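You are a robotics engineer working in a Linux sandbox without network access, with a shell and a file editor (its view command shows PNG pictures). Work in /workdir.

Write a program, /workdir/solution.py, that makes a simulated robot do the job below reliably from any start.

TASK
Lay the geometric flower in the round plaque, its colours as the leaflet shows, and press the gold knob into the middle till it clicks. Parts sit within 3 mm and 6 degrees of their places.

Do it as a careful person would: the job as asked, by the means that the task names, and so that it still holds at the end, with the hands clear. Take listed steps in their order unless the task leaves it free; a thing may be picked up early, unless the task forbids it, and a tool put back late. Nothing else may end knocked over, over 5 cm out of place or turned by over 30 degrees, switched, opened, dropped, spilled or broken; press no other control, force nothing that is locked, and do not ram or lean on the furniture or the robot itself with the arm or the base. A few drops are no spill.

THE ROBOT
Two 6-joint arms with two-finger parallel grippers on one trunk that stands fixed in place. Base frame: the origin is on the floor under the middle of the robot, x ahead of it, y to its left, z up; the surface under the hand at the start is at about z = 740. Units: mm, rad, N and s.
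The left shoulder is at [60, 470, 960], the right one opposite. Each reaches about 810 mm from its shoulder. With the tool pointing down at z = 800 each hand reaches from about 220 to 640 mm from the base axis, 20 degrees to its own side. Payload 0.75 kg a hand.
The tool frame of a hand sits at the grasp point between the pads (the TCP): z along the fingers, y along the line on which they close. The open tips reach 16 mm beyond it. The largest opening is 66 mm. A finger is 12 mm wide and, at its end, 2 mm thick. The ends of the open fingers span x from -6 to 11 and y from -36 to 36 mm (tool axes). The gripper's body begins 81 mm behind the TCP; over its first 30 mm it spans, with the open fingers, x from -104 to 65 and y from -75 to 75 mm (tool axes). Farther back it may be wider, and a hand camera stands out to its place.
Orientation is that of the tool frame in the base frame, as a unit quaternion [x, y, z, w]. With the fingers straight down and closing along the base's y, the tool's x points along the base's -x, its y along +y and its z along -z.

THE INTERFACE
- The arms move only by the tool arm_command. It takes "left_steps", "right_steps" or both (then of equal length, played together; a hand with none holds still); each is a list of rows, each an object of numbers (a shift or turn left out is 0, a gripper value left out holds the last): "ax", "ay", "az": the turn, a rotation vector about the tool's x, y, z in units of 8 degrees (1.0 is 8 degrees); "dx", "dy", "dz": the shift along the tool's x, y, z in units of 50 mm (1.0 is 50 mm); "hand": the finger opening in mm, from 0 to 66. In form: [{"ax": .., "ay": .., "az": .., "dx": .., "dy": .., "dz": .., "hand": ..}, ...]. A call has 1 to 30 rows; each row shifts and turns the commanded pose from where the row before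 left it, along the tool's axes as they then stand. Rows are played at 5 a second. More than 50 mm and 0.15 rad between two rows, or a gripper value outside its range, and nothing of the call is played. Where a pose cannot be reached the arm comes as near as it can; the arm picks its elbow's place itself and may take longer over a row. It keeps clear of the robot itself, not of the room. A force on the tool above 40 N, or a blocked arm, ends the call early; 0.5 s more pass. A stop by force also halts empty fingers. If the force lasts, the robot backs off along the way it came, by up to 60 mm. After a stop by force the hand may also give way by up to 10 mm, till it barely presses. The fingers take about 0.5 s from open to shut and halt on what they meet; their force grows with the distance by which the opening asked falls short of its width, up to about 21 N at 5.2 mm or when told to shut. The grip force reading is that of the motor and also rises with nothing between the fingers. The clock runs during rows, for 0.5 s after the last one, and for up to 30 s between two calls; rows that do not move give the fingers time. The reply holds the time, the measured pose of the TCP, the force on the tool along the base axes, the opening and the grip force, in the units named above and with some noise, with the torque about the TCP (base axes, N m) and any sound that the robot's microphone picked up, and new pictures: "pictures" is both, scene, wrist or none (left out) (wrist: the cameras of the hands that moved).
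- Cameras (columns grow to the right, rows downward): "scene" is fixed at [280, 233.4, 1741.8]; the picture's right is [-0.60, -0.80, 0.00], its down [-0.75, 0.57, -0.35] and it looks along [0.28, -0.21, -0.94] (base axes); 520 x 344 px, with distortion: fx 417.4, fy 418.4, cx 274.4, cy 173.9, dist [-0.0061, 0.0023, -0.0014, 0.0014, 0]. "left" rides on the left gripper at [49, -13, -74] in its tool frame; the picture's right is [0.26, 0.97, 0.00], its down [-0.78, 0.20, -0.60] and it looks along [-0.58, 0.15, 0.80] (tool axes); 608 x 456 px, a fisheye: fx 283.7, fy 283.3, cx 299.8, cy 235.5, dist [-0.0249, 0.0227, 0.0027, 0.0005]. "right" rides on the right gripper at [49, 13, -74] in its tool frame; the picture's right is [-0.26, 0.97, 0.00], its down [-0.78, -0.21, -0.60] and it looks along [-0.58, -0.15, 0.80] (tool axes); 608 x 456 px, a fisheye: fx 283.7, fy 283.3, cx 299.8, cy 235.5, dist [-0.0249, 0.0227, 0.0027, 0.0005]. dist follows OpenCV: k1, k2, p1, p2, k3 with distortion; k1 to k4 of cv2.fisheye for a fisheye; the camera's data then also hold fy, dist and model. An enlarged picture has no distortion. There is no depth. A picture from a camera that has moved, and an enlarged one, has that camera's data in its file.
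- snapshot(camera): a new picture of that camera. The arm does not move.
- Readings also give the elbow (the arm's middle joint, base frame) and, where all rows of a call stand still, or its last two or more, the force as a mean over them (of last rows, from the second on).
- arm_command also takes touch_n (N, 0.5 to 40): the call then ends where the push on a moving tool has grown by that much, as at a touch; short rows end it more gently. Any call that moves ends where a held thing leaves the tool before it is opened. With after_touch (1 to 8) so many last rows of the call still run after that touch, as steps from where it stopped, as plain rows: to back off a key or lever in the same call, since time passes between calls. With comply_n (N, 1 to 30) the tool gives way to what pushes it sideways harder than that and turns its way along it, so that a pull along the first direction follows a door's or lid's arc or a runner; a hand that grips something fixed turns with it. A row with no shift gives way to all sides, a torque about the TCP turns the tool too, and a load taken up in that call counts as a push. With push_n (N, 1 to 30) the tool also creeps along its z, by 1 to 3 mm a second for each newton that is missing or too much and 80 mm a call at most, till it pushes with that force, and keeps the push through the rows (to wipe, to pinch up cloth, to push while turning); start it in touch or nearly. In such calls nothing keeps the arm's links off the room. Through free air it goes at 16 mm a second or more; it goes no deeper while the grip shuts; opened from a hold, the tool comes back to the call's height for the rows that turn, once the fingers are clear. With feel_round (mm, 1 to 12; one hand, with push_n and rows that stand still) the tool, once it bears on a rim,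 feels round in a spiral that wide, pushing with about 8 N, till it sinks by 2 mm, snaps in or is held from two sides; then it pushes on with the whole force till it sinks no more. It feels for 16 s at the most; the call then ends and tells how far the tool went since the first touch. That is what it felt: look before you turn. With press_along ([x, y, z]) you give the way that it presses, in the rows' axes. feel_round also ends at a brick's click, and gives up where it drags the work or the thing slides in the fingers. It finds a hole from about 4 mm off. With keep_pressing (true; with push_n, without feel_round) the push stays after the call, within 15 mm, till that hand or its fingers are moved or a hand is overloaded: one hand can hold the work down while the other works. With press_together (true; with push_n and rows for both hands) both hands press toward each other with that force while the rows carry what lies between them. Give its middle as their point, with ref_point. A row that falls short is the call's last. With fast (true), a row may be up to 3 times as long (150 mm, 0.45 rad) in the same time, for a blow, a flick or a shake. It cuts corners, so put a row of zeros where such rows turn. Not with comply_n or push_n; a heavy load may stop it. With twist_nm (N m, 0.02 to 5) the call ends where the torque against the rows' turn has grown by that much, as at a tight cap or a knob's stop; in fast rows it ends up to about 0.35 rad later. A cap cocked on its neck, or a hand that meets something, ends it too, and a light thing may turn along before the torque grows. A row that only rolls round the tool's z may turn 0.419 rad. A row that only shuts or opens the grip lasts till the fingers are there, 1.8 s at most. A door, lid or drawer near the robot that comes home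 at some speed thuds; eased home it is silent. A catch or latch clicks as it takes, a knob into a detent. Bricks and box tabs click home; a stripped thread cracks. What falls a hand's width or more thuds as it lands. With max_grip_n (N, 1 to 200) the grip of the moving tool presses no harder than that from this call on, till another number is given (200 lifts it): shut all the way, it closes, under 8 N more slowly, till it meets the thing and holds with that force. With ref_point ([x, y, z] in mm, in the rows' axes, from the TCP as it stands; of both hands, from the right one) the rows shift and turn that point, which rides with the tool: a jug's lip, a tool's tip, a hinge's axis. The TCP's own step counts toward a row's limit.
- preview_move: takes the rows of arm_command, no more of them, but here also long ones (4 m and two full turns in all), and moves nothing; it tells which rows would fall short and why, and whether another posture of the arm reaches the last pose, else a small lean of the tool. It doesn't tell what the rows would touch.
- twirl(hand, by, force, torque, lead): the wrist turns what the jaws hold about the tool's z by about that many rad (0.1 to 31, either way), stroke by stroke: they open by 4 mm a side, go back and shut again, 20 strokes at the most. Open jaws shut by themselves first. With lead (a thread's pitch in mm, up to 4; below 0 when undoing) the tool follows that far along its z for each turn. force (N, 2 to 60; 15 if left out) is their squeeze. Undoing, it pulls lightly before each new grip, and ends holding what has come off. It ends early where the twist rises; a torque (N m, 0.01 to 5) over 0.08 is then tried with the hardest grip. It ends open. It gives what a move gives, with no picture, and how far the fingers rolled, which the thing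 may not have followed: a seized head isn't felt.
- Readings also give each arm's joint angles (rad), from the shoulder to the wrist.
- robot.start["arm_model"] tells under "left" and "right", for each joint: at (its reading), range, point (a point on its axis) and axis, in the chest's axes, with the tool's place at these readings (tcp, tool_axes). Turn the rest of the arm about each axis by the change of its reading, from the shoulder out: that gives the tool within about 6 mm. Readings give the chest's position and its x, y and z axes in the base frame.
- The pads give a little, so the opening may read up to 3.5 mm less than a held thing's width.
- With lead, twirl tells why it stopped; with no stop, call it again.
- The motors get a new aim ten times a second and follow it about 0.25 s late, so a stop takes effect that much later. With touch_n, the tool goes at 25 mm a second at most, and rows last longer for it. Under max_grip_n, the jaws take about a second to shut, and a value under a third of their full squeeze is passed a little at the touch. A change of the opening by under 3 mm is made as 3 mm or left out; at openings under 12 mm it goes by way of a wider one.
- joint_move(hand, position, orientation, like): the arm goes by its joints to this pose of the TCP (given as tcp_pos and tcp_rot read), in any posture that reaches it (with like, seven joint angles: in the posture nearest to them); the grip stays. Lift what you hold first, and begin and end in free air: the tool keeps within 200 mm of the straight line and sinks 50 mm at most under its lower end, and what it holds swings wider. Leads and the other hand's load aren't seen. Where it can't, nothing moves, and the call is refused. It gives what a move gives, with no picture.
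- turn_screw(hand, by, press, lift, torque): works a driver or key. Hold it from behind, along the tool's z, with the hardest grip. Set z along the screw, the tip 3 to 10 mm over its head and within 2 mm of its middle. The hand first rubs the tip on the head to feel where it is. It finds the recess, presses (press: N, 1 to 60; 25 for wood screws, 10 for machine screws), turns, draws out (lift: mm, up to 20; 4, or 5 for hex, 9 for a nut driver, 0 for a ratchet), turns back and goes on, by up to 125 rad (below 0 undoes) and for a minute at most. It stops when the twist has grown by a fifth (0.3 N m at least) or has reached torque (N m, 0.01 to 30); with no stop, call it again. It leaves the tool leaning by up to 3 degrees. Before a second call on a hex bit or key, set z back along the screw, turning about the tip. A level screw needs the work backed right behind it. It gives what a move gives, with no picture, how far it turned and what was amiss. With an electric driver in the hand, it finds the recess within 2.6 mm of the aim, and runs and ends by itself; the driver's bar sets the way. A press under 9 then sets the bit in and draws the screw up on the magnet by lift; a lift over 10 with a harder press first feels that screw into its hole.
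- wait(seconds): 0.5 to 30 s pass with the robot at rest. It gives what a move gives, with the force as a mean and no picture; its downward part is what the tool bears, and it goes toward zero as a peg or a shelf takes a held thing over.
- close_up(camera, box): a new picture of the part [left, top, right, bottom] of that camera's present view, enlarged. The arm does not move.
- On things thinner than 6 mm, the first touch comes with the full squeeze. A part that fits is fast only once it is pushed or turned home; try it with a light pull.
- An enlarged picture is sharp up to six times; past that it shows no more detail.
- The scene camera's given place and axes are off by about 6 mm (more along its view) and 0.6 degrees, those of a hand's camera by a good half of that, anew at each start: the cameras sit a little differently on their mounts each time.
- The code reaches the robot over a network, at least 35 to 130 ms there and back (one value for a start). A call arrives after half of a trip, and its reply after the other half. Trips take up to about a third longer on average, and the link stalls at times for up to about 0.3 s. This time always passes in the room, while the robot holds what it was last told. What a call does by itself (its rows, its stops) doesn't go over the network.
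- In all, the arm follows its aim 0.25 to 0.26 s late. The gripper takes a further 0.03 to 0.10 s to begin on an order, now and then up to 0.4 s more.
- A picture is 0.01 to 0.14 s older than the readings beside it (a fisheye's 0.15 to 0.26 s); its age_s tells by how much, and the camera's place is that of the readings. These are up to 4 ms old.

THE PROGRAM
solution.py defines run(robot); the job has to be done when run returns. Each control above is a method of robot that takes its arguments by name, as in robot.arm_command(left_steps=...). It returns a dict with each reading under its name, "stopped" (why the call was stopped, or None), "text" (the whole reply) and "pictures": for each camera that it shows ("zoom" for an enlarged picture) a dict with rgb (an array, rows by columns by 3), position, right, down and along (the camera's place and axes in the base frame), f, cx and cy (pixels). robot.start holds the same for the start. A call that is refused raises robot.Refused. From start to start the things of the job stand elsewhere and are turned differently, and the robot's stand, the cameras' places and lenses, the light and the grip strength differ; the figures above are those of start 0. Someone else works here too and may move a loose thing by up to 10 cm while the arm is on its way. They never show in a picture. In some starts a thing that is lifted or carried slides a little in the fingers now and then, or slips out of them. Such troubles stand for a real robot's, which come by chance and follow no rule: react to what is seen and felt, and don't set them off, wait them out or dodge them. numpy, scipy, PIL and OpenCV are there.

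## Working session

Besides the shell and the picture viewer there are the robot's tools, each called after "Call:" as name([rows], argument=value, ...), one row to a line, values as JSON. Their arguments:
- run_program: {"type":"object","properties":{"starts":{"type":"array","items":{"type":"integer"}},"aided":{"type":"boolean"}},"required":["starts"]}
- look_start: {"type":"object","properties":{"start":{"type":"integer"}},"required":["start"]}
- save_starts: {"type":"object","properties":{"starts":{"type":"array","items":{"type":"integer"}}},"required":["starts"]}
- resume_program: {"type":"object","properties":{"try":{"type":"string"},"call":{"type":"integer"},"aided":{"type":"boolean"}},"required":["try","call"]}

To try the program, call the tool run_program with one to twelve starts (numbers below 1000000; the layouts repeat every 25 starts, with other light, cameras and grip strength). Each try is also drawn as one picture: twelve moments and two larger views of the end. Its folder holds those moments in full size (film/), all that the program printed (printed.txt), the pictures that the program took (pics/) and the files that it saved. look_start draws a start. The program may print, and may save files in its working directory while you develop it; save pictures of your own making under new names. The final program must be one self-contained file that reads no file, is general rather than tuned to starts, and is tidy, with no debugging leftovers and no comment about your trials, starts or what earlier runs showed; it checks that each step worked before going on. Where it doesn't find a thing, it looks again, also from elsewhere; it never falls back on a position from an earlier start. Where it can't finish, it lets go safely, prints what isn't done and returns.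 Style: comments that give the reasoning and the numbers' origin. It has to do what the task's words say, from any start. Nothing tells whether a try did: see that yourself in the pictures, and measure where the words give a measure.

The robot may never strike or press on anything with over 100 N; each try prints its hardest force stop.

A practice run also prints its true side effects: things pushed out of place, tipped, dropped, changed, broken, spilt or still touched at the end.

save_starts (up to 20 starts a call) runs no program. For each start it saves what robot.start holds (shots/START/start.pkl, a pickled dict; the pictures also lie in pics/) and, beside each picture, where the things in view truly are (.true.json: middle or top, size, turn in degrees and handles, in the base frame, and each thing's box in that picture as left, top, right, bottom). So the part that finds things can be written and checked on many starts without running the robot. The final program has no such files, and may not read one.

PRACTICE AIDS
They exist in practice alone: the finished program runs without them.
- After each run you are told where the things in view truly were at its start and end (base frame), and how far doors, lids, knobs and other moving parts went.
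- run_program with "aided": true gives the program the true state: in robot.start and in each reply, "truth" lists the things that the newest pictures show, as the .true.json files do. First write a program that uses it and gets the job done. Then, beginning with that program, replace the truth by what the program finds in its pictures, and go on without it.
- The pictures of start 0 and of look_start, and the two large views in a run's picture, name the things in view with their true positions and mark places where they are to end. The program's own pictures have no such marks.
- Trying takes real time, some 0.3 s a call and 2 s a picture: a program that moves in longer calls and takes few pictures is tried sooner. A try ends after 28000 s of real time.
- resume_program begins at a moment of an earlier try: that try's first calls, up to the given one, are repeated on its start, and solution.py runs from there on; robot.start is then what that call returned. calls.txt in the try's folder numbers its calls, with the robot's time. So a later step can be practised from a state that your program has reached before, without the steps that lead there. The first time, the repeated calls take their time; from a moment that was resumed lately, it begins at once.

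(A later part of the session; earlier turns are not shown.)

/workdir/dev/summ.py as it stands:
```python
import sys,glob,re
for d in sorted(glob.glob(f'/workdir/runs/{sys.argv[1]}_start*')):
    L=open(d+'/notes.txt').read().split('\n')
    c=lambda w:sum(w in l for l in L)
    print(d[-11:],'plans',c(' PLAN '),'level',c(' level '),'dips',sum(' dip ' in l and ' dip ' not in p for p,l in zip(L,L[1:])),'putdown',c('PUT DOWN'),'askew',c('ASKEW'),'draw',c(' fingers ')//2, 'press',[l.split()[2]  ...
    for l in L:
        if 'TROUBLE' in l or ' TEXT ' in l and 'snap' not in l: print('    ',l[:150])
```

Call:
run_program(starts=[25,26,27,28,29,30,33,34,35,40,43,44])

```text
start 25: the program ran to its end; ended at 815 s after 511 calls; force stops 0; side effects: none; picture: runs/030_start25/film.png
truly, at the start (base frame, mm): round plaque middle [558.0, -5.0, 751.0], turned -90.0 degrees; yellow petal middle [479.0, 334.0, 754.0], turned 2.0 degrees; teal petal middle [474.0, 270.0, 754.0], turned -10.0 degrees; yellow petal middle [625.0, 314.0, 754.0], turned -158.0 degrees; teal petal middle [468.0, 206.0, 754.0], turned -2.0 degrees; yellow petal middle [653.0, 242.0, 754.0], turned 95.0 degrees; teal petal middle [641.0, 158.0, 754.0], turned -172.0 degrees; blue petal middle [475.0, -181.0, 754.0], turned -151.0 degrees; green petal middle [520.0, -277.0, 754.0], turned -88.0 degrees; blue petal middle [589.0, -201.0, 754.0], turned -8.0 degrees; green petal middle [493.0, -360.0, 754.0], turned -129.0 degrees; blue petal middle [621.0, -378.0, 752.0], turned 101.0 degrees; green petal middle [663.0, -243.0, 754.0], turned -127.0 degrees; gold knob middle [579.0, 258.0, 756.0], turned 131.0 degrees; wide petal board middle [548.0, -265.0, 743.0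], turned -90.0 degrees
truly, at the end (base frame, mm): round plaque middle [541.0, -6.0, 751.0], turned -91.0 degrees; yellow petal middle [540.0, -58.0, 765.0], turned -91.0 degrees; teal petal middle [585.0, -33.0, 765.0], turned 148.0 degrees; yellow petal middle [586.0, 19.0, 765.0], turned -150.0 degrees; teal petal middle [495.0, -32.0, 765.0], turned -150.0 degrees; yellow petal middle [496.0, 20.0, 765.0], turned 148.0 degrees; teal petal middle [542.0, 46.0, 765.0], turned 89.0 degrees; blue petal middle [583.0, -83.0, 765.0], turned -61.0 degrees; green petal middle [498.0, 70.0, 765.0], turned 119.0 degrees; blue petal middle [454.0, -5.0, 765.0], turned 179.0 degrees; green petal middle [628.0, -8.0, 765.0], turned -1.0 degrees; blue petal middle [586.0, 68.0, 765.0], turned 59.0 degrees; green petal middle [495.0, -82.0, 765.0], turned -121.0 degrees; gold knob middle [541.0, -6.0, 767.0], turned 100.0 degrees; wide petal board middle [548.0, -265.0, 743.0], turned -90.0 degrees
The flower is laid and the knob has clicked.
calls 511 t 813.2

start 26: the program ran to its end; ended at 863 s after 580 calls; force stops 0; side effects: none; picture: runs/030_start26/film.png
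truly, at the start (base frame, mm): round plaque middle [508.0, -46.0, 751.0], turned -89.0 degrees; yellow petal middle [475.0, 295.0, 754.0], turned -152.0 degrees; teal petal middle [478.0, 205.0, 754.0], turned -5.0 degrees; yellow petal middle [638.0, 180.0, 754.0], turned -151.0 degrees; teal petal middle [478.0, 141.0, 754.0], turned 3.0 degrees; yellow petal middle [549.0, 199.0, 754.0], turned -42.0 degrees; teal petal middle [563.0, 284.0, 754.0], turned 147.0 degrees; blue petal middle [469.0, -250.0, 754.0], turned 26.0 degrees; green petal middle [441.0, -377.0, 753.0], turned 85.0 degrees; blue petal middle [594.0, -240.0, 754.0], turned -5.0 degrees; green petal middle [541.0, -398.0, 754.0], turned 44.0 degrees; blue petal middle [587.0, -307.0, 754.0], turned -108.0 degrees; green petal middle [674.0, -338.0, 754.0], turned -133.0 degrees; gold knob middle [639.0, 257.0, 756.0], turned -69.0 degrees; wide petal board middle [557.0, -306.0, 743.0], turned -87.0 degrees; slim petal board middle [548.0, 205.0, 743.0], turned -90.0 degrees
truly, at the end (base frame, mm): round plaque middle [500.0, -44.0, 751.0], turned -87.0 degrees; yellow petal middle [502.0, -95.0, 765.0], turned 91.0 degrees; teal petal middle [545.0, -67.0, 765.0], turned -27.0 degrees; yellow petal middle [453.0, -19.0, 765.0], turned 153.0 degrees; teal petal middle [456.0, -72.0, 765.0], turned -147.0 degrees; yellow petal middle [543.0, -15.0, 765.0], turned 34.0 degrees; teal petal middle [497.0, 8.0, 765.0], turned 93.0 degrees; blue petal middle [539.0, 35.0, 765.0], turned 63.0 degrees; green petal middle [459.0, -121.0, 765.0], turned -117.0 degrees; blue petal middle [413.0, -48.0, 765.0], turned -177.0 degrees; green petal middle [587.0, -39.0, 765.0], turned 3.0 degrees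; blue petal middle [547.0, -116.0, 765.0], turned -57.0 degrees; green petal middle [453.0, 29.0, 765.0], turned 123.0 degrees; gold knob middle [500.0, -44.0, 767.0], turned -138.0 degrees; wide petal board middle [557.0, -306.0, 743.0], turned -87.0 degrees
   STOPPED 395 stopped in row 5 (right hand): the held thing left the tool; the comma
Looking again: stopped in row 5 (right hand): the held thing left the tool; the commanded pose is now the measured one
The flower is laid and the knob has clicked.
calls 580 t 861.4

start 27: the program ran to its end; ended at 958 s after 617 calls; force stops 0; side effects: none; picture: runs/030_start27/film.png
truly, at the start (base frame, mm): round plaque middle [523.0, 111.0, 751.0], turned -92.0 degrees; yellow petal middle [469.0, 438.0, 754.0], turned 9.0 degrees; teal petal middle [471.0, 374.0, 754.0], turned -3.0 degrees; yellow petal middle [647.0, 387.0, 754.0], turned -88.0 degrees; teal petal middle [473.0, 310.0, 754.0], turned 5.0 degrees; yellow petal middle [586.0, 361.0, 754.0], turned 101.0 degrees; teal petal middle [656.0, 463.0, 754.0], turned -35.0 degrees; blue petal middle [620.0, -81.0, 754.0], turned -161.0 degrees; green petal middle [522.0, -92.0, 754.0], turned 89.0 degrees; blue petal middle [425.0, -259.0, 752.0], turned -27.0 degrees; green petal middle [550.0, -240.0, 754.0], turned 170.0 degrees; blue petal middle [676.0, -229.0, 753.0], turned 175.0 degrees; green petal middle [594.0, -173.0, 754.0], turned 5.0 degrees; gold knob middle [648.0, 303.0, 756.0], turned 126.0 degrees; wide petal board middle [553.0, -173.0, 743.0], turned -89.0 degrees; slim petal board middle [541.0, 376.0, 743.0], turned -88.0 degrees
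truly, at the end (base frame, mm): round plaque middle [513.0, 107.0, 751.0], turned -85.0 degrees; yellow petal middle [517.0, 55.0, 765.0], turned -85.0 degrees; teal petal middle [560.0, 85.0, 765.0], turned -27.0 degrees; yellow petal middle [466.0, 129.0, 765.0], turned 155.0 degrees; teal petal middle [470.0, 77.0, 765.0], turned 35.0 degrees; yellow petal middle [555.0, 136.0, 765.0], turned 35.0 degrees; teal petal middle [509.0, 158.0, 765.0], turned -84.0 degrees; blue petal middle [550.0, 185.0, 765.0], turned 65.0 degrees; green petal middle [463.0, 179.0, 765.0], turned 125.0 degrees; blue petal middle [426.0, 99.0, 765.0], turned -175.0 degrees; green petal middle [476.0, 28.0, 765.0], turned -115.0 degrees; blue petal middle [563.0, 35.0, 765.0], turned -55.0 degrees; green petal middle [600.0, 114.0, 765.0], turned 5.0 degrees; gold knob middle [513.0, 107.0, 767.0], turned 105.0 degrees
The flower is laid and the knob has clicked.
calls 617 t 956.2

start 28: the program ran to its end; ended at 820 s after 521 calls; force stops 0; side effects: none; picture: runs/030_start28/film.png
truly, at the start (base frame, mm): round plaque middle [558.0, -5.0, 751.0], turned -90.0 degrees; yellow petal middle [463.0, 347.0, 754.0], turned -38.0 degrees; teal petal middle [478.0, 255.0, 754.0], turned -5.0 degrees; yellow petal middle [533.0, 342.0, 754.0], turned 108.0 degrees; teal petal middle [488.0, 165.0, 754.0], turned 14.0 degrees; yellow petal middle [583.0, 173.0, 754.0], turned -88.0 degrees; teal petal middle [586.0, 295.0, 754.0], turned -105.0 degrees; blue petal middle [669.0, -324.0, 753.0], turned 149.0 degrees; green petal middle [433.0, -377.0, 752.0], turned 98.0 degrees; blue petal middle [621.0, -190.0, 754.0], turned -158.0 degrees; green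 petal middle [496.0, -265.0, 754.0], turned 18.0 degrees; blue petal middle [582.0, -378.0, 752.0], turned 68.0 degrees; green petal middle [494.0, -172.0, 754.0], turned 22.0 degrees; gold knob middle [644.0, 362.0, 755.0], turned -53.0 degrees; slim petal board middle [548.0, 255.0, 743.0], turned -90.0 degrees
truly, at the end (base frame, mm): round plaque middle [542.0, -4.0, 751.0], turned -88.0 degrees; yellow petal middle [543.0, -56.0, 765.0], turned -88.0 degrees; teal petal middle [587.0, -28.0, 765.0], turned -29.0 degrees; yellow petal middle [585.0, 24.0, 765.0], turned 33.0 degrees; teal petal middle [497.0, -31.0, 765.0], turned -148.0 degrees; yellow petal middle [495.0, 21.0, 765.0], turned -29.0 degrees; teal petal middle [539.0, 48.0, 765.0], turned 92.0 degrees; blue petal middle [454.0, -8.0, 765.0], turned -178.0 degrees; green petal middle [629.0, -1.0, 765.0], turned 2.0 degrees; blue petal middle [588.0, -78.0, 765.0], turned -58.0 degrees; green petal middle [495.0, 70.0, 765.0], turned 122.0 degrees; blue petal middle [583.0, 73.0, 765.0], turned 62.0 degrees; green petal middle [500.0, -81.0, 765.0], turned -118.0 degrees; gold knob middle [542.0, -4.0, 767.0], turned -85.0 degrees; wide petal board middle [548.0, -265.0, 743.0], turned -90.0 degrees; slim petal board middle [548.0, 255.0, 743.0], turned -90.0 degrees
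The flower is laid and the knob has clicked.
calls 521 t 818.5

start 29: the program ran to its end; ended at 1055 s after 670 calls; force stops 0; side effects: none; picture: runs/030_start29/film.png
truly, at the start (base frame, mm): round plaque middle [488.0, -53.0, 751.0], turned 1.0 degrees; yellow petal middle [478.0, 269.0, 754.0], turned 7.0 degrees; teal petal middle [478.0, 205.0, 754.0], turned -5.0 degrees; yellow petal middle [587.0, 310.0, 754.0], turned -110.0 degrees; teal petal middle [478.0, 141.0, 754.0], turned 3.0 degrees; yellow petal middle [569.0, 117.0, 754.0], turned -3.0 degrees; teal petal middle [551.0, 209.0, 754.0], turned -63.0 degrees; blue petal middle [503.0, -251.0, 754.0], turned 7.0 degrees; green petal middle [503.0, -315.0, 754.0], turned 175.0 degrees; blue petal middle [638.0, -247.0, 754.0], turned 44.0 degrees; green petal middle [670.0, -411.0, 753.0], turned 92.0 degrees; blue petal middle [581.0, -418.0, 754.0], turned -126.0 degrees; green petal middle [458.0, -404.0, 754.0], turned -71.0 degrees; gold knob middle [640.0, 108.0, 756.0], turned 145.0 degrees; wide petal board middle [548.0, -315.0, 743.0], turned -90.0 degrees; slim petal board middle [548.0, 205.0, 743.0], turned -90.0 degrees
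truly, at the end (base frame, mm): round plaque middle [480.0, -52.0, 751.0], turned -6.0 degrees; yellow petal middle [531.0, -56.0, 765.0], turned -5.0 degrees; teal petal middle [501.0, -98.0, 765.0], turned -67.0 degrees; yellow petal middle [449.0, -94.0, 765.0], turned 54.0 degrees; teal petal middle [510.0, -9.0, 765.0], turned -125.0 degrees; yellow petal middle [458.0, -4.0, 765.0], turned 113.0 degrees; teal petal middle [428.0, -46.0, 765.0], turned 176.0 degrees; blue petal middle [559.0, -16.0, 765.0], turned 24.0 degrees; green petal middle [551.0, -102.0, 765.0], turned -36.0 degrees; blue petal middle [471.0, -139.0, 765.0], turned -96.0 degrees; green petal middle [400.0, -87.0, 765.0], turned -156.0 degrees; blue petal middle [408.0, 0.0, 765.0], turned 144.0 degrees; green petal middle [488.0, 36.0, 765.0], turned 84.0 degrees; gold knob middle [480.0, -52.0, 767.0], turned 140.0 degrees
Looking again: a green petal does not lie in its pocket
Looking again: a gold knob does not lie in its pocket
The flower is laid and the knob has clicked.
calls 670 t 1053.8

start 30: the program ran to its end; ended at 963 s after 606 calls; force stops 0; side effects: none; picture: runs/030_start30/film.png
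truly, at the start (base frame, mm): round plaque middle [558.0, -55.0, 751.0], turned -90.0 degrees; yellow petal middle [485.0, 189.0, 754.0], turned -106.0 degrees; teal petal middle [375.0, 299.0, 748.0], turned 86.0 degrees; yellow petal middle [658.0, 314.0, 752.0], turned -176.0 degrees; teal petal middle [486.0, 132.0, 754.0], turned 6.0 degrees; yellow petal middle [656.0, 113.0, 754.0], turned -154.0 degrees; teal petal middle [556.0, 310.0, 752.0], turned 3.0 degrees; blue petal middle [478.0, -231.0, 754.0], turned -62.0 degrees; green petal middle [479.0, -321.0, 754.0], turned -174.0 degrees; blue petal middle [556.0, -233.0, 754.0], turned 0.0 degrees; green petal middle [461.0, -409.0, 754.0], turned -84.0 degrees; blue petal middle [655.0, -388.0, 754.0], turned 34.0 degrees; green petal middle [589.0, -315.0, 754.0], turned 4.0 degrees; gold knob middle [628.0, 240.0, 756.0], turned 52.0 degrees; slim petal board middle [552.0, 200.0, 743.0], turned -87.0 degrees; wide petal board middle [548.0, -315.0, 743.0], turned -90.0 degrees
truly, at the end (base frame, mm): round plaque middle [547.0, -51.0, 751.0], turned -87.0 degrees; yellow petal middle [500.0, -27.0, 765.0], turned -27.0 degrees; teal petal middle [593.0, -75.0, 765.0], turned -27.0 degrees; yellow petal middle [549.0, -103.0, 765.0], turned 92.0 degrees; teal petal middle [544.0, 1.0, 764.0], turned -88.0 degrees; yellow petal middle [590.0, -23.0, 765.0], turned -146.0 degrees; teal petal middle [503.0, -79.0, 765.0], turned -147.0 degrees; blue petal middle [587.0, 27.0, 765.0], turned 63.0 degrees; green petal middle [499.0, 23.0, 765.0], turned 123.0 degrees; blue petal middle [594.0, -124.0, 765.0], turned -57.0 degrees; green petal middle [634.0, -47.0, 764.0], turned 3.0 degrees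; blue petal middle [459.0, -55.0, 765.0], turned -177.0 degrees; green petal middle [506.0, -129.0, 765.0], turned -117.0 degrees; gold knob middle [547.0, -51.0, 767.0], turned -34.0 degrees; wide petal board middle [548.0, -315.0, 743.0], turned -90.0 degrees
Looking again: a yellow petal is not where it was seen
   STOPPED 128 stopped in row 7 (left hand): the held thing left the tool; the comman
Looking again: stopped in row 7 (left hand): the held thing left the tool; the commanded pose is now the measured one
The flower is laid and the knob has clicked.
calls 606 t 961.0

start 33: the program ran to its end; ended at 890 s after 580 calls; force stops 0; side effects: none; picture: runs/030_start33/film.png
truly, at the start (base frame, mm): round plaque middle [583.0, -59.0, 751.0], turned 96.0 degrees; yellow petal middle [528.0, 269.0, 754.0], turned 7.0 degrees; teal petal middle [528.0, 205.0, 754.0], turned -5.0 degrees; yellow petal middle [614.0, 269.0, 754.0], turned -8.0 degrees; teal petal middle [528.0, 141.0, 754.0], turned 3.0 degrees; yellow petal middle [682.0, 111.0, 754.0], turned -18.0 degrees; teal petal middle [656.0, 186.0, 754.0], turned 156.0 degrees; blue petal middle [477.0, -415.0, 753.0], turned -118.0 degrees; green petal middle [587.0, -421.0, 753.0], turned -13.0 degrees; blue petal middle [592.0, -239.0, 754.0], turned 99.0 degrees; green petal middle [629.0, -333.0, 754.0], turned 74.0 degrees; blue petal middle [673.0, -426.0, 752.0], turned -178.0 degrees; green petal middle [507.0, -233.0, 754.0], turned 11.0 degrees; gold knob middle [681.0, 290.0, 756.0], turned 43.0 degrees; slim petal board middle [598.0, 205.0, 743.0], turned -90.0 degrees; wide petal board middle [598.0, -315.0, 743.0], turned -90.0 degrees
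truly, at the end (base frame, mm): round plaque middle [565.0, -56.0, 751.0], turned 49.0 degrees; yellow petal middle [581.0, -105.0, 765.0], turned -72.0 degrees; teal petal middle [615.0, -66.0, 765.0], turned -11.0 degrees; yellow petal middle [598.0, -17.0, 765.0], turned -130.0 degrees; teal petal middle [530.0, -95.0, 765.0], turned -131.0 degrees; yellow petal middle [513.0, -46.0, 765.0], turned -11.0 degrees; teal petal middle [547.0, -7.0, 765.0], turned 109.0 degrees; blue petal middle [581.0, 30.0, 765.0], turned 79.0 degrees; green petal middle [498.0, 1.0, 764.0], turned 139.0 degrees; blue petal middle [631.0, -113.0, 764.0], turned -41.0 degrees; green petal middle [548.0, -143.0, 765.0], turned -101.0 degrees; blue petal middle [481.0, -85.0, 765.0], turned -161.0 degrees; green petal middle [647.0, -28.0, 765.0], turned 19.0 degrees; gold knob middle [565.0, -56.0, 767.0], turned -7.0 degrees
Looking again: a yellow petal or something beside it is under a finger
The flower is laid and the knob has clicked.
calls 580 t 888.2

start 34: the program ran to its end; ended at 925 s after 592 calls; force stops 0; side effects: none; picture: runs/030_start34/film.png
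truly, at the start (base frame, mm): round plaque middle [558.0, 45.0, 751.0], turned -90.0 degrees; yellow petal middle [472.0, 364.0, 754.0], turned 10.0 degrees; teal petal middle [476.0, 300.0, 754.0], turned -2.0 degrees; yellow petal middle [563.0, 247.0, 754.0], turned 121.0 degrees; teal petal middle [479.0, 236.0, 754.0], turned 6.0 degrees; yellow petal middle [634.0, 303.0, 754.0], turned 126.0 degrees; teal petal middle [553.0, 353.0, 754.0], turned 93.0 degrees; blue petal middle [659.0, -330.0, 752.0], turned 105.0 degrees; green petal middle [530.0, -250.0, 754.0], turned -168.0 degrees; blue petal middle [594.0, -175.0, 754.0], turned 134.0 degrees; green petal middle [509.0, -128.0, 754.0], turned -55.0 degrees; blue petal middle [420.0, -315.0, 752.0], turned 4.0 degrees; green petal middle [628.0, -250.0, 754.0], turned 162.0 degrees; gold knob middle [627.0, 416.0, 754.0], turned 67.0 degrees; wide petal board middle [548.0, -215.0, 743.0], turned -90.0 degrees; slim petal board middle [545.0, 304.0, 743.0], turned -87.0 degrees
truly, at the end (base frame, mm): round plaque middle [490.0, 38.0, 751.0], turned -90.0 degrees; yellow petal middle [489.0, -14.0, 765.0], turned -90.0 degrees; teal petal middle [534.0, 12.0, 765.0], turned -31.0 degrees; yellow petal middle [534.0, 64.0, 765.0], turned 30.0 degrees; teal petal middle [444.0, 12.0, 765.0], turned -150.0 degrees; yellow petal middle [444.0, 64.0, 765.0], turned -30.0 degrees; teal petal middle [489.0, 90.0, 765.0], turned -90.0 degrees; blue petal middle [533.0, 113.0, 765.0], turned 60.0 degrees; green petal middle [576.0, 39.0, 765.0], turned 0.0 degrees; blue petal middle [402.0, 37.0, 765.0], turned -180.0 degrees; green petal middle [445.0, 114.0, 765.0], turned 120.0 degrees; blue petal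 middle [533.0, -37.0, 765.0], turned -60.0 degrees; green petal middle [445.0, -38.0, 765.0], turned -120.0 degrees; gold knob middle [490.0, 38.0, 767.0], turned 38.0 degrees; slim petal board middle [545.0, 304.0, 743.0], turned -87.0 degrees
Looking again: the plaque is not where it was seen
The flower is laid and the knob has clicked.
calls 592 t 923.4

start 35: the program ran to its end; ended at 833 s after 542 calls; force stops 0; side effects: none; picture: runs/030_start35/film.png
truly, at the start (base frame, mm): round plaque middle [558.0, 45.0, 751.0], turned -93.0 degrees; yellow petal middle [477.0, 364.0, 754.0], turned 9.0 degrees; teal petal middle [478.0, 300.0, 754.0], turned -3.0 degrees; yellow petal middle [546.0, 364.0, 754.0], turned -100.0 degrees; teal petal middle [480.0, 236.0, 754.0], turned 5.0 degrees; yellow petal middle [625.0, 223.0, 754.0], turned 122.0 degrees; teal petal middle [564.0, 302.0, 754.0], turned 6.0 degrees; blue petal middle [503.0, -151.0, 754.0], turned 7.0 degrees; green petal middle [514.0, -284.0, 754.0], turned 175.0 degrees; blue petal middle [657.0, -173.0, 754.0], turned 111.0 degrees; green petal middle [436.0, -320.0, 753.0], turned -168.0 degrees; blue petal middle [629.0, -327.0, 752.0], turned 163.0 degrees; green petal middle [490.0, -207.0, 754.0], turned 170.0 degrees; gold knob middle [629.0, 314.0, 756.0], turned 175.0 degrees; wide petal board middle [548.0, -215.0, 743.0], turned -90.0 degrees; slim petal board middle [548.0, 302.0, 743.0], turned -88.0 degrees
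truly, at the end (base frame, mm): round plaque middle [535.0, 42.0, 751.0], turned -93.0 degrees; yellow petal middle [532.0, -10.0, 765.0], turned -93.0 degrees; teal petal middle [578.0, 13.0, 765.0], turned -34.0 degrees; yellow petal middle [580.0, 65.0, 765.0], turned -153.0 degrees; teal petal middle [488.0, 18.0, 765.0], turned 27.0 degrees; yellow petal middle [491.0, 70.0, 765.0], turned -33.0 degrees; teal petal middle [537.0, 94.0, 765.0], turned -93.0 degrees; blue petal middle [448.0, 46.0, 765.0], turned 177.0 degrees; green petal middle [622.0, 37.0, 765.0], turned -3.0 degrees; blue petal middle [582.0, 114.0, 765.0], turned 57.0 degrees; green petal middle [495.0, 120.0, 765.0], turned 117.0 degrees; blue petal middle [574.0, -37.0, 765.0], turned -63.0 degrees; green petal middle [487.0, -32.0, 765.0], turned -123.0 degrees; gold knob middle [535.0, 42.0, 767.0], turned 141.0 degrees; slim petal board middle [548.0, 302.0, 743.0], turned -88.0 degrees
The flower is laid and the knob has clicked.
calls 542 t 832.0

start 40: the program ran to its end; ended at 897 s after 590 calls; force stops 0; side effects: none; picture: runs/030_start40/film.png
truly, at the start (base frame, mm): round plaque middle [540.0, 0.0, 751.0], turned 175.0 degrees; yellow petal middle [478.0, 319.0, 754.0], turned 7.0 degrees; teal petal middle [478.0, 255.0, 754.0], turned -5.0 degrees; yellow petal middle [579.0, 303.0, 754.0], turned -41.0 degrees; teal petal middle [478.0, 191.0, 754.0], turned 3.0 degrees; yellow petal middle [564.0, 191.0, 754.0], turned -2.0 degrees; teal petal middle [639.0, 320.0, 754.0], turned 80.0 degrees; blue petal middle [512.0, -197.0, 754.0], turned 120.0 degrees; green petal middle [497.0, -267.0, 754.0], turned 175.0 degrees; blue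 petal middle [587.0, -371.0, 754.0], turned -141.0 degrees; green petal middle [461.0, -361.0, 754.0], turned -150.0 degrees; blue petal middle [660.0, -221.0, 754.0], turned -11.0 degrees; green petal middle [583.0, -268.0, 754.0], turned 4.0 degrees; gold knob middle [632.0, 201.0, 756.0], turned 34.0 degrees; wide petal board middle [542.0, -267.0, 743.0], turned -90.0 degrees
truly, at the end (base frame, mm): round plaque middle [534.0, 0.0, 751.0], turned 177.0 degrees; yellow petal middle [557.0, -46.0, 765.0], turned -64.0 degrees; teal petal middle [585.0, -3.0, 765.0], turned -4.0 degrees; yellow petal middle [481.0, 4.0, 765.0], turned 177.0 degrees; teal petal middle [505.0, -43.0, 765.0], turned -123.0 degrees; yellow petal middle [562.0, 44.0, 765.0], turned 58.0 degrees; teal petal middle [510.0, 47.0, 765.0], turned -64.0 degrees; blue petal middle [607.0, -47.0, 764.0], turned -33.0 degrees; green petal middle [460.0, 48.0, 765.0], turned 147.0 degrees; blue petal middle [539.0, 88.0, 765.0], turned 87.0 degrees; green petal middle [612.0, 39.0, 765.0], turned 27.0 degrees; blue petal middle [455.0, -39.0, 765.0], turned -153.0 degrees; green petal middle [529.0, -87.0, 765.0], turned -93.0 degrees; gold knob middle [534.0, 0.0, 767.0], turned -9.0 degrees; wide petal board middle [542.0, -268.0, 743.0], turned -90.0 degrees
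Looking again: a yellow petal or something beside it is under a finger
The flower is laid and the knob has clicked.
calls 590 t 896.3

start 43: the program ran to its end; ended at 862 s after 591 calls; force stops 0; side effects: none; picture: runs/030_start43/film.png
truly, at the start (base frame, mm): round plaque middle [552.0, 43.0, 751.0], turned -90.0 degrees; yellow petal middle [469.0, 360.0, 754.0], turned 11.0 degrees; teal petal middle [473.0, 296.0, 754.0], turned -1.0 degrees; yellow petal middle [600.0, 383.0, 754.0], turned 92.0 degrees; teal petal middle [477.0, 233.0, 754.0], turned 7.0 degrees; yellow petal middle [620.0, 215.0, 754.0], turned 119.0 degrees; teal petal middle [564.0, 311.0, 754.0], turned 40.0 degrees; blue petal middle [672.0, -154.0, 752.0], turned 93.0 degrees; green petal middle [469.0, -167.0, 754.0], turned 100.0 degrees; blue petal middle [541.0, -143.0, 754.0], turned 25.0 degrees; green petal middle [524.0, -286.0, 754.0], turned 42.0 degrees; blue petal middle [650.0, -325.0, 754.0], turned 149.0 degrees; green petal middle [600.0, -257.0, 754.0], turned -167.0 degrees; gold knob middle [548.0, 250.0, 756.0], turned -89.0 degrees; wide petal board middle [549.0, -233.0, 743.0], turned -88.0 degrees; slim petal board middle [543.0, 301.0, 743.0], turned -86.0 degrees
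truly, at the end (base frame, mm): round plaque middle [542.0, 40.0, 751.0], turned -91.0 degrees; yellow petal middle [541.0, -12.0, 765.0], turned -90.0 degrees; teal petal middle [586.0, 14.0, 765.0], turned -32.0 degrees; yellow petal middle [587.0, 65.0, 765.0], turned 29.0 degrees; teal petal middle [496.0, 15.0, 765.0], turned -151.0 degrees; yellow petal middle [497.0, 67.0, 765.0], turned 148.0 degrees; teal petal middle [542.0, 93.0, 764.0], turned -91.0 degrees; blue petal middle [704.0, -148.0, 749.0], turned 27.0 degrees; green petal middle [469.0, -167.0, 754.0], turned 100.0 degrees; blue petal middle [587.0, 115.0, 765.0], turned 59.0 degrees; green petal middle [524.0, -286.0, 754.0], turned 42.0 degrees; blue petal middle [584.0, -37.0, 765.0], turned -61.0 degrees; green petal middle [600.0, -257.0, 754.0], turned -167.0 degrees; gold knob middle [548.0, 250.0, 756.0], turned -89.0 degrees; slim petal board middle [543.0, 301.0, 743.0], turned -86.0 degrees
Looking again: a blue petal did not come between the fingers
Looking again: a blue petal lies out of reach
Looking again: a blue petal lies out of reach
Looking again: a blue petal lies out of reach
Looking again: a blue petal lies out of reach
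Looking again: a blue petal lies out of reach
Looking again: a blue petal lies out of reach
Looking again: a blue petal lies out of reach
Looking again: a blue petal lies out of reach
Looking again: a blue petal lies out of reach
Giving up: a blue petal lies out of reach
Not laid: blue petal, green petal, green petal, green petal, gold knob
The knob has not clicked.
calls 591 t 860.4

start 44: the program ran to its end; ended at 860 s after 553 calls; force stops 0; side effects: none; picture: runs/030_start44/film.png
truly, at the start (base frame, mm): round plaque middle [558.0, -5.0, 751.0], turned -90.0 degrees; yellow petal middle [472.0, 321.0, 754.0], turned 77.0 degrees; teal petal middle [478.0, 242.0, 754.0], turned 3.0 degrees; yellow petal middle [593.0, 325.0, 754.0], turned -35.0 degrees; teal petal middle [487.0, 179.0, 754.0], turned 11.0 degrees; yellow petal middle [551.0, 251.0, 754.0], turned -140.0 degrees; teal petal middle [648.0, 251.0, 754.0], turned -61.0 degrees; blue petal middle [485.0, -177.0, 754.0], turned 129.0 degrees; green petal middle [472.0, -279.0, 754.0], turned -126.0 degrees; blue petal middle [670.0, -256.0, 752.0], turned 104.0 degrees; green petal middle [473.0, -368.0, 754.0], turned 68.0 degrees; blue petal middle [589.0, -329.0, 754.0], turned 180.0 degrees; green petal middle [595.0, -225.0, 754.0], turned -51.0 degrees; gold knob middle [615.0, 151.0, 754.0], turned 20.0 degrees; wide petal board middle [546.0, -266.0, 743.0], turned -88.0 degrees; slim petal board middle [548.0, 252.0, 743.0], turned -82.0 degrees
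truly, at the end (base frame, mm): round plaque middle [540.0, -6.0, 751.0], turned -90.0 degrees; yellow petal middle [539.0, -58.0, 765.0], turned -90.0 degrees; teal petal middle [584.0, -32.0, 765.0], turned -32.0 degrees; yellow petal middle [495.0, 20.0, 765.0], turned 149.0 degrees; teal petal middle [494.0, -32.0, 765.0], turned -151.0 degrees; yellow petal middle [585.0, 19.0, 765.0], turned -150.0 degrees; teal petal middle [540.0, 46.0, 765.0], turned -90.0 degrees; blue petal middle [584.0, 69.0, 765.0], turned 60.0 degrees; green petal middle [496.0, 70.0, 765.0], turned 120.0 degrees; blue petal middle [453.0, -5.0, 765.0], turned 180.0 degrees; green petal middle [627.0, -6.0, 765.0], turned 0.0 degrees; blue petal middle [583.0, -82.0, 765.0], turned -60.0 degrees; green petal middle [495.0, -81.0, 765.0], turned -120.0 degrees; gold knob middle [540.0, -6.0, 767.0], turned 30.0 degrees; wide petal board middle [545.0, -266.0, 743.0], turned -88.0 degrees
   STOPPED 336 stopped in row 11 (right hand): the held thing left the tool; the comm
Looking again: stopped in row 11 (right hand): the held thing left the tool; the commanded pose is now the measured one
The flower is laid and the knob has clicked.
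calls 553 t 858.3
```

```bash
cd /workdir/dev; python3 summ.py 030 | cut -c1-120 | uniq -f1 | head -40; echo; grep -B22 -A16 "did not come between" ../runs/030_start43/notes.txt | grep -v "fits\|seated" | uniq | cut -c1-140; echo; grep -E "DRAW|BACK|spread" ../runs/030_start33/notes.txt | awk '{k=$2 $6; if(k!=p) print; p=k}' | cut -c1-120 | sed -n '1,4p;$p'; grep -E "BACK" ../runs/030_start33/notes.txt;  grep -E "DRAW|BACK|TROUBLE" ../runs/030_start34/notes.txt | sed -n '1,4p;$p' | cut -c1-120
```

```text
030_start25 plans 13 level 13 dips 13 putdown 0 askew 0 draw 2 press ['13']
030_start26 plans 15 level 13 dips 13 putdown 1 askew 0 draw 3 press ['33']
     395 TROUBLE stopped in row 5 (right hand): the held thing left the tool; the commanded pose is now the measured one
030_start27 plans 14 level 13 dips 15 putdown 1 askew 0 draw 4 press ['23']
030_start28 plans 14 level 13 dips 13 putdown 1 askew 0 draw 2 press ['8']
030_start29 plans 17 level 18 dips 18 putdown 2 askew 0 draw 3 press ['18']
     427 TROUBLE a green petal does not lie in its pocket 
     546 TROUBLE a gold knob does not lie in its pocket 
030_start30 plans 15 level 14 dips 14 putdown 0 askew 1 draw 2 press ['13']
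     104 TROUBLE a yellow petal is not where it was seen 
     128 TROUBLE stopped in row 7 (left hand): the held thing left the tool; the commanded pose is now the measured one 
030_start33 plans 14 level 13 dips 13 putdown 0 askew 0 draw 3 press ['38']
     192 TROUBLE a yellow petal or something beside it is under a finger 
030_start34 plans 14 level 13 dips 16 putdown 1 askew 0 draw 2 press ['18']
     32 TROUBLE the plaque is not where it was seen 
030_start35 plans 14 level 13 dips 14 putdown 1 askew 0 draw 2 press ['8']
030_start40 plans 15 level 16 dips 16 putdown 1 askew 0 draw 2 press ['13']
     136 TROUBLE a yellow petal or something beside it is under a finger 
030_start43 plans 9 level 8 dips 8 putdown 0 askew 0 draw 2 press []
     318 TROUBLE a blue petal did not come between the fingers 
     331 TROUBLE a blue petal lies out of reach 
030_start44 plans 14 level 14 dips 14 putdown 1 askew 0 draw 2 press ['23']
     336 TROUBLE stopped in row 11 (right hand): the held thing left the tool; the commanded pose is now the measured on

308 find blue petal [674.3, -160.8, 742.5] [12.8, 2.4, 91.0] 0.89
308 PLAN blue petal pocket 8 direct False lengthwise True [0.0, 0.84] cost 8.3 opening 66.0
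312 find blue petal [672.0, -160.8, 742.1] [12.7, 0.0, 92.9] 0.99
312 find blue petal [672.1, -161.1, 742.2] [11.8, 1.5, 92.9] 0.92
314 pick err [-1.3, -0.5, -3.7]
315 pick err [1.7, 0.2, 3.0]
316 pick err [0.6, 1.6, 3.3]
317 pick err [1.1, 1.0, 2.4]
318 width 0.0
318 TROUBLE a blue petal did not come between the fingers 
324 scene plaque 631 [363.0, -15.5, 763.4] [0.1, -0.2, 29.2]
328 DRAW [363.2, -15.6, 762.0] 29.2 goal [364.0, -15.0, 762.0] 30.3
331 find blue petal [715.1, -159.5, 738.7] [0.0, 0.0, 27.5] 0.92
331 TROUBLE a blue petal lies out of reach 
335 scene plaque 632 [363.0, -15.5, 763.4] [0.1, -0.2, 29.2]

64 DRAW [592.9, -74.0, 762.0] 36.0 goal [369.1, -15.0, 762.0] 36.0
99 DRAW [421.1, -89.2, 762.0] 46.1 goal [369.1, -15.0, 762.0] 36.0
127 DRAW [377.1, -25.2, 762.0] 46.6 goal [369.1, -15.0, 762.0] 36.0
155 DRAW [375.1, -27.4, 762.0] 46.8 goal [369.1, -15.0, 762.0] 36.0
535 spread 50.0
535 BACK [377.1, -25.2, 762.0] 46.6 home [592.9, -74.0, 762.0] 36.0
32 TROUBLE the plaque is not where it was seen 
97 DRAW [506.6, 40.3, 762.0] 31.9 goal [367.4, 15.0, 762.0] 31.9
127 DRAW [369.0, 13.6, 762.0] 29.8 goal [367.4, 15.0, 762.0] 31.9
154 DRAW [368.2, 12.6, 762.0] 29.8 goal [367.4, 15.0, 762.0] 31.9
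554 BACK [369.0, 13.5, 762.0] 29.8 home [506.6, 40.3, 762.0] 31.9
```

```bash
cd /workdir/dev; grep -E " slide | fingers " ../runs/030_start33/notes.txt | awk '$1<100 && NR%2==0 || $1>530' | cut -c1-175; echo; grep -h -E "lengthwise True" -A14 ../runs/0[23][0-9]_start*/notes.txt | grep -E "lengthwise True| width " | sed 's/PLAN //; s/direct False lengthwise True//' | paste - - | cut -c1-110 | sort -k7,7 | head -50; for s in 33 40; do grep -B9 "under a finger" ../runs/030_start$s/notes.txt | grep -v "fits\|seated" | uniq | cut -c1-120; done
```

```text
76 fingers [-1.0, -1.0, -6.9] [0.9, -0.1, 6.2] 1.7
77 slide 14.5 [[515.2, 16.6, 751.9], [538.1, -167.9, 755.2]] [([11.9, -1.4, 6.6], [10.5, -7.6, 3.9]), ([12.6, -5.4, 7.3], [8.8, 4.5, 6.0])]
79 slide 61.7 [[455.7, 29.3, 740.6], [504.2, -164.9, 758.4]] [([-0.6, -0.7, -2.5], [-3.2, 3.6, 0.4]), ([29.5, -14.2, 11.2], [16.5, 3.7, 5.1])]
81 slide 105.0 [[422.5, 54.5, 734.1], [456.4, -157.7, 758.3]] [([2.9, 3.9, -8.7], [5.1, -5.2, -2.0]), ([39.6, -23.3, 11.2], [14.4, -1.9, 7.5])]
83 slide 154.0 [[375.8, 62.9, 734.0], [406.6, -147.2, 758.3]] [([1.3, 1.3, -8.8], [2.9, -3.7, -1.9]), ([43.6, -23.5, 11.3], [13.4, -1.5, 2.4])]
85 slide 203.7 [[329.1, 74.6, 735.9], [358.3, -129.9, 758.5]] [([1.8, 1.5, -7.0], [3.4, -4.2, -2.2]), ([46.6, -18.2, 11.5], [14.0, -3.7, 8.1])]
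87 slide 244.8 [[292.9, 84.0, 736.7], [315.3, -117.2, 758.5]] [([1.9, 0.8, -6.3], [2.6, -3.6, -2.1]), ([47.7, -15.5, 11.5], [14.9, -3.8, 10.8])]
543 fingers [0.5, -1.5, -9.3] [4.8, -3.8, 7.2] 0.1
547 fingers [-0.0, -0.1, -10.8] [3.1, 1.6, 5.0] 0.2
547 slide 0.0 [[301.8, 89.5, 752.8], [273.0, -117.2, 751.6]] [([4.8, -3.8, 7.2], [0.3, -1.3, 0.5]), ([3.1, 1.6, 5.0], [1.4, 1.0, 1.8])]
548 slide 7.3 [[308.2, 89.3, 748.1], [280.3, -122.9, 748.1]] [([0.5, -1.7, 3.7], [-2.8, 3.8, 1.1]), ([-0.4, -1.4, 2.4], [-1.5, -2.3, 0.6])]
549 slide 15.8 [[316.9, 88.4, 747.9], [288.6, -122.9, 748.5]] [([-2.3, -1.6, 3.1], [-3.0, 4.8, 1.5]), ([-2.8, -0.3, 2.8], [-3.9, -3.8, 1.8])]
550 slide 16.0 [[317.0, 88.4, 747.7], [288.9, -122.8, 748.3]] [([-13.0, 0.5, 2.5], [-13.9, 14.1, 12.4]), ([-12.9, 2.4, 2.6], [-7.6, -3.1, 2.6])]
551 slide 28.2 [[331.1, 85.6, 747.9], [299.0, -124.9, 748.6]] [([-9.0, 0.1, 0.6], [-8.7, 10.0, 5.4]), ([-12.3, 2.8, 2.5], [-8.0, -6.4, 4.4])]
552 slide 36.1 [[340.8, 84.5, 748.7], [305.1, -125.0, 749.4]] [([-9.4, 1.5, -0.1], [-10.1, 10.5, 3.6]), ([-17.6, 5.8, 2.6], [-12.0, -6.7, 6.6])]
553 slide 49.6 [[352.8, 80.9, 750.0], [319.0, -129.1, 749.7]] [([-6.3, 1.6, 0.3], [-7.5, 8.3, 1.7]), ([-15.9, 6.1, 1.8], [-10.4, -5.0, 3.6])]
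554 slide 61.3 [[362.2, 77.0, 750.4], [331.8, -133.7, 749.8]] [([-6.5, 0.6, 0.7], [-9.7, 8.4, 3.5]), ([-15.0, 5.0, 1.7], [-10.8, -5.3, 3.9])]
555 slide 72.3 [[371.7, 74.8, 750.6], [343.8, -136.1, 750.2]] [([-7.7, -0.2, 0.6], [-8.8, 9.2, 3.8]), ([-14.4, 4.2, 1.8], [-9.1, -5.5, 2.0])]
556 slide 83.2 [[382.5, 72.8, 750.9], [354.3, -138.1, 750.3]] [([-8.2, -0.8, 0.6], [-10.6, 10.2, 4.6]), ([-14.6, 4.0, 2.2], [-11.2, -7.3, 5.5])]
557 slide 94.3 [[395.1, 71.1, 751.4], [364.0, -139.2, 750.7]] [([-6.9, -0.5, 0.6], [-11.3, 10.3, 4.0]), ([-15.6, 4.8, 2.1], [-10.8, -6.5, 6.1])]
558 slide 105.7 [[405.7, 68.7, 751.5], [375.6, -141.5, 750.8]] [([-6.5, -0.0, 0.5], [-9.4, 8.7, 2.4]), ([-15.1, 5.9, 1.6], [-10.3, -6.0, 3.7])]
559 slide 117.0 [[415.8, 65.5, 751.7], [387.3, -144.9, 751.1]] [([-6.8, -0.1, 1.1], [-11.8, 11.3, 5.8]), ([-14.4, 5.8, 2.0], [-10.7, -5.5, 2.6])]
560 slide 128.1 [[427.3, 63.3, 751.8], [397.6, -146.3, 751.4]] [([-6.3, 0.1, 0.7], [-11.8, 11.8, 5.5]), ([-14.7, 7.0, 2.8], [-11.6, -7.1, 5.8])]
561 slide 139.0 [[437.5, 60.5, 751.8], [408.5, -149.4, 751.7]] [([-6.7, 0.3, 0.2], [-12.5, 10.6, 4.6]), ([-14.7, 7.1, 2.7], [-12.3, -5.6, 6.3])]
562 slide 150.1 [[449.3, 58.6, 752.0], [418.8, -150.9, 751.9]] [([-5.8, 0.8, 0.3], [-12.9, 12.3, 6.2]), ([-15.2, 8.2, 2.7], [-14.3, -6.6, 6.8])]
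563 slide 160.3 [[459.5, 56.9, 752.3], [428.6, -152.8, 752.0]] [([-5.8, 2.2, 0.1], [-14.6, 14.3, 6.3]), ([-16.3, 9.8, 2.5], [-15.1, -6.8, 8.8])]
564 slide 173.4 [[471.2, 53.0, 752.5], [441.8, -157.0, 752.6]] [([-4.2, 2.0, -0.1], [-14.2, 13.2, 4.0]), ([-14.1, 9.5, 2.1], [-12.2, -5.0, 4.9])]
565 slide 184.8 [[483.3, 51.2, 752.4], [452.3, -159.1, 753.3]] [([-2.9, 2.6, -0.1], [-13.8, 13.3, 4.5]), ([-14.6, 10.0, 3.2], [-13.5, -6.3, 7.8])]
566 slide 196.1 [[497.3, 50.7, 752.6], [461.1, -160.7, 754.2]] [([0.9, 5.1, -0.1], [-9.6, 10.2, 2.2]), ([-16.8, 11.7, 3.9], [-15.2, -6.4, 7.4])]
567 slide 208.7 [[507.7, 47.0, 751.9], [474.2, -166.4, 754.1]] [([2.8, 5.8, -0.6], [-3.2, 4.6, 10.1]), ([-15.7, 11.0, 3.9], [-14.3, -7.0, 8.7])]
568 slide 219.6 [[516.4, 45.3, 752.3], [487.1, -168.7, 754.4]] [([1.8, 6.6, -1.8], [-10.1, 11.6, 2.0]), ([-14.6, 11.6, 4.0], [-15.4, -7.0, 7.4])]
569 slide 232.6 [[527.7, 42.0, 750.7], [500.3, -174.0, 754.2]] [([2.6, 6.5, -3.2], [-4.5, 4.7, 6.6]), ([-12.0, 9.5, 4.0], [-14.5, -6.0, 6.9])]

318 width 54.4	333 width 34.8
334 width 54.6	
385 width 54.6	400 width 34.7
416 width 54.5	431 width 35.4
317 blue petal pocket 6  [3.14, 0.42] cost 6.7 opening 66.0	324 width 54.4
124 yellow petal pocket 4  [0.0, 0.49] cost 6.7 opening 66.0	194 yellow petal pocket 2  [0.0, 0.56] cost 6.9 o
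297 blue petal pocket 6  [3.14, 0.49] cost 6.9 opening 66.0	304 width 54.5
314 blue petal pocket 6  [3.14, 0.49] cost 6.9 opening 66.0	322 width 54.5
385 green petal pocket 9  [3.14, 0.49] cost 6.7 opening 66.0	392 width 54.6
310 blue petal pocket 8  [3.14, 0.56] cost 7.0 opening 66.0	317 width 54.5
432 blue petal pocket 6  [3.14, 0.56] cost 7.0 opening 66.0	441 width 54.5
347 blue petal pocket 8  [3.14, 0.7] cost 7.8 opening 66.0	357 width 54.3
388 green petal pocket 9  [3.14, 0.7] cost 8.0 opening 66.0	394 width 54.6
308 blue petal pocket 8  [0.0, 0.84] cost 8.6 opening 66.0	316 width 54.5
325 blue petal pocket 8  [0.0, 0.84] cost 8.5 opening 66.0	334 width 0.0
200 width 54.5	390 blue petal pocket 6  [3.14, 0.56] cost 7.0 opening 66.0
313 width 54.4	311 blue petal pocket 8  [0.0, -0.49] cost 6.7 opening 66.0
318 width 0.0	327 blue petal pocket 8  [3.14, 0.63] cost 7.2 opening 66.0
319 width 35.4	799 yellow petal pocket 2  [3.14, -0.77] cost 7.8 opening 66.0
323 width 54.5	306 blue petal pocket 8  [0.0, -0.63] cost 7.3 opening 66.0
337 width 35.0	419 green petal pocket 9  [3.14, 0.49] cost 6.8 opening 66.0
339 width 35.7	308 blue petal pocket 8  [0.0, 0.84] cost 8.3 opening 66.0
372 width 54.4	409 blue petal pocket 6  [3.14, 0.49] cost 6.9 opening 66.0
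399 width 54.5	362 blue petal pocket 8  [0.0, -0.63] cost 7.3 opening 66.0
427 width 54.6	316 blue petal pocket 8  [0.0, -0.84] cost 8.4 opening 66.0
805 width 54.5	378 green petal pocket 9  [3.14, 0.49] cost 6.8 opening 66.0
184 find yellow petal [689.7, 95.1, 742.6] [1.2, -1.3, 161.7] 0.95
184 PLAN yellow petal pocket 2 direct True lengthwise False [3.14, 0.7] cost 2.7 opening 43.3
187 find yellow petal [690.1, 94.9, 742.2] [0.0, -0.0, 162.2] 0.99
189 pick err [-1.6, 0.6, -3.9]
190 pick err [2.0, -1.8, 3.9]
191 pick err [2.4, -2.0, 5.5]
192 pick err [1.8, -1.7, 4.2]
192 TROUBLE a yellow petal or something beside it is under a finger 
131 find yellow petal [580.6, 330.7, 741.0] [0.0, 0.0, 132.8] 0.62
131 find yellow petal [580.7, 330.7, 741.0] [0.0, 0.0, 132.8] 0.61
131 find yellow petal [580.6, 330.7, 741.0] [0.0, 0.0, 132.8] 0.62
133 pick err [-2.9, 1.0, -2.0]
134 pick err [4.5, -1.3, 4.8]
135 pick err [4.7, -1.4, 4.1]
136 pick err [4.6, -1.3, 4.2]
136 TROUBLE a yellow petal or something beside it is under a finger 
```

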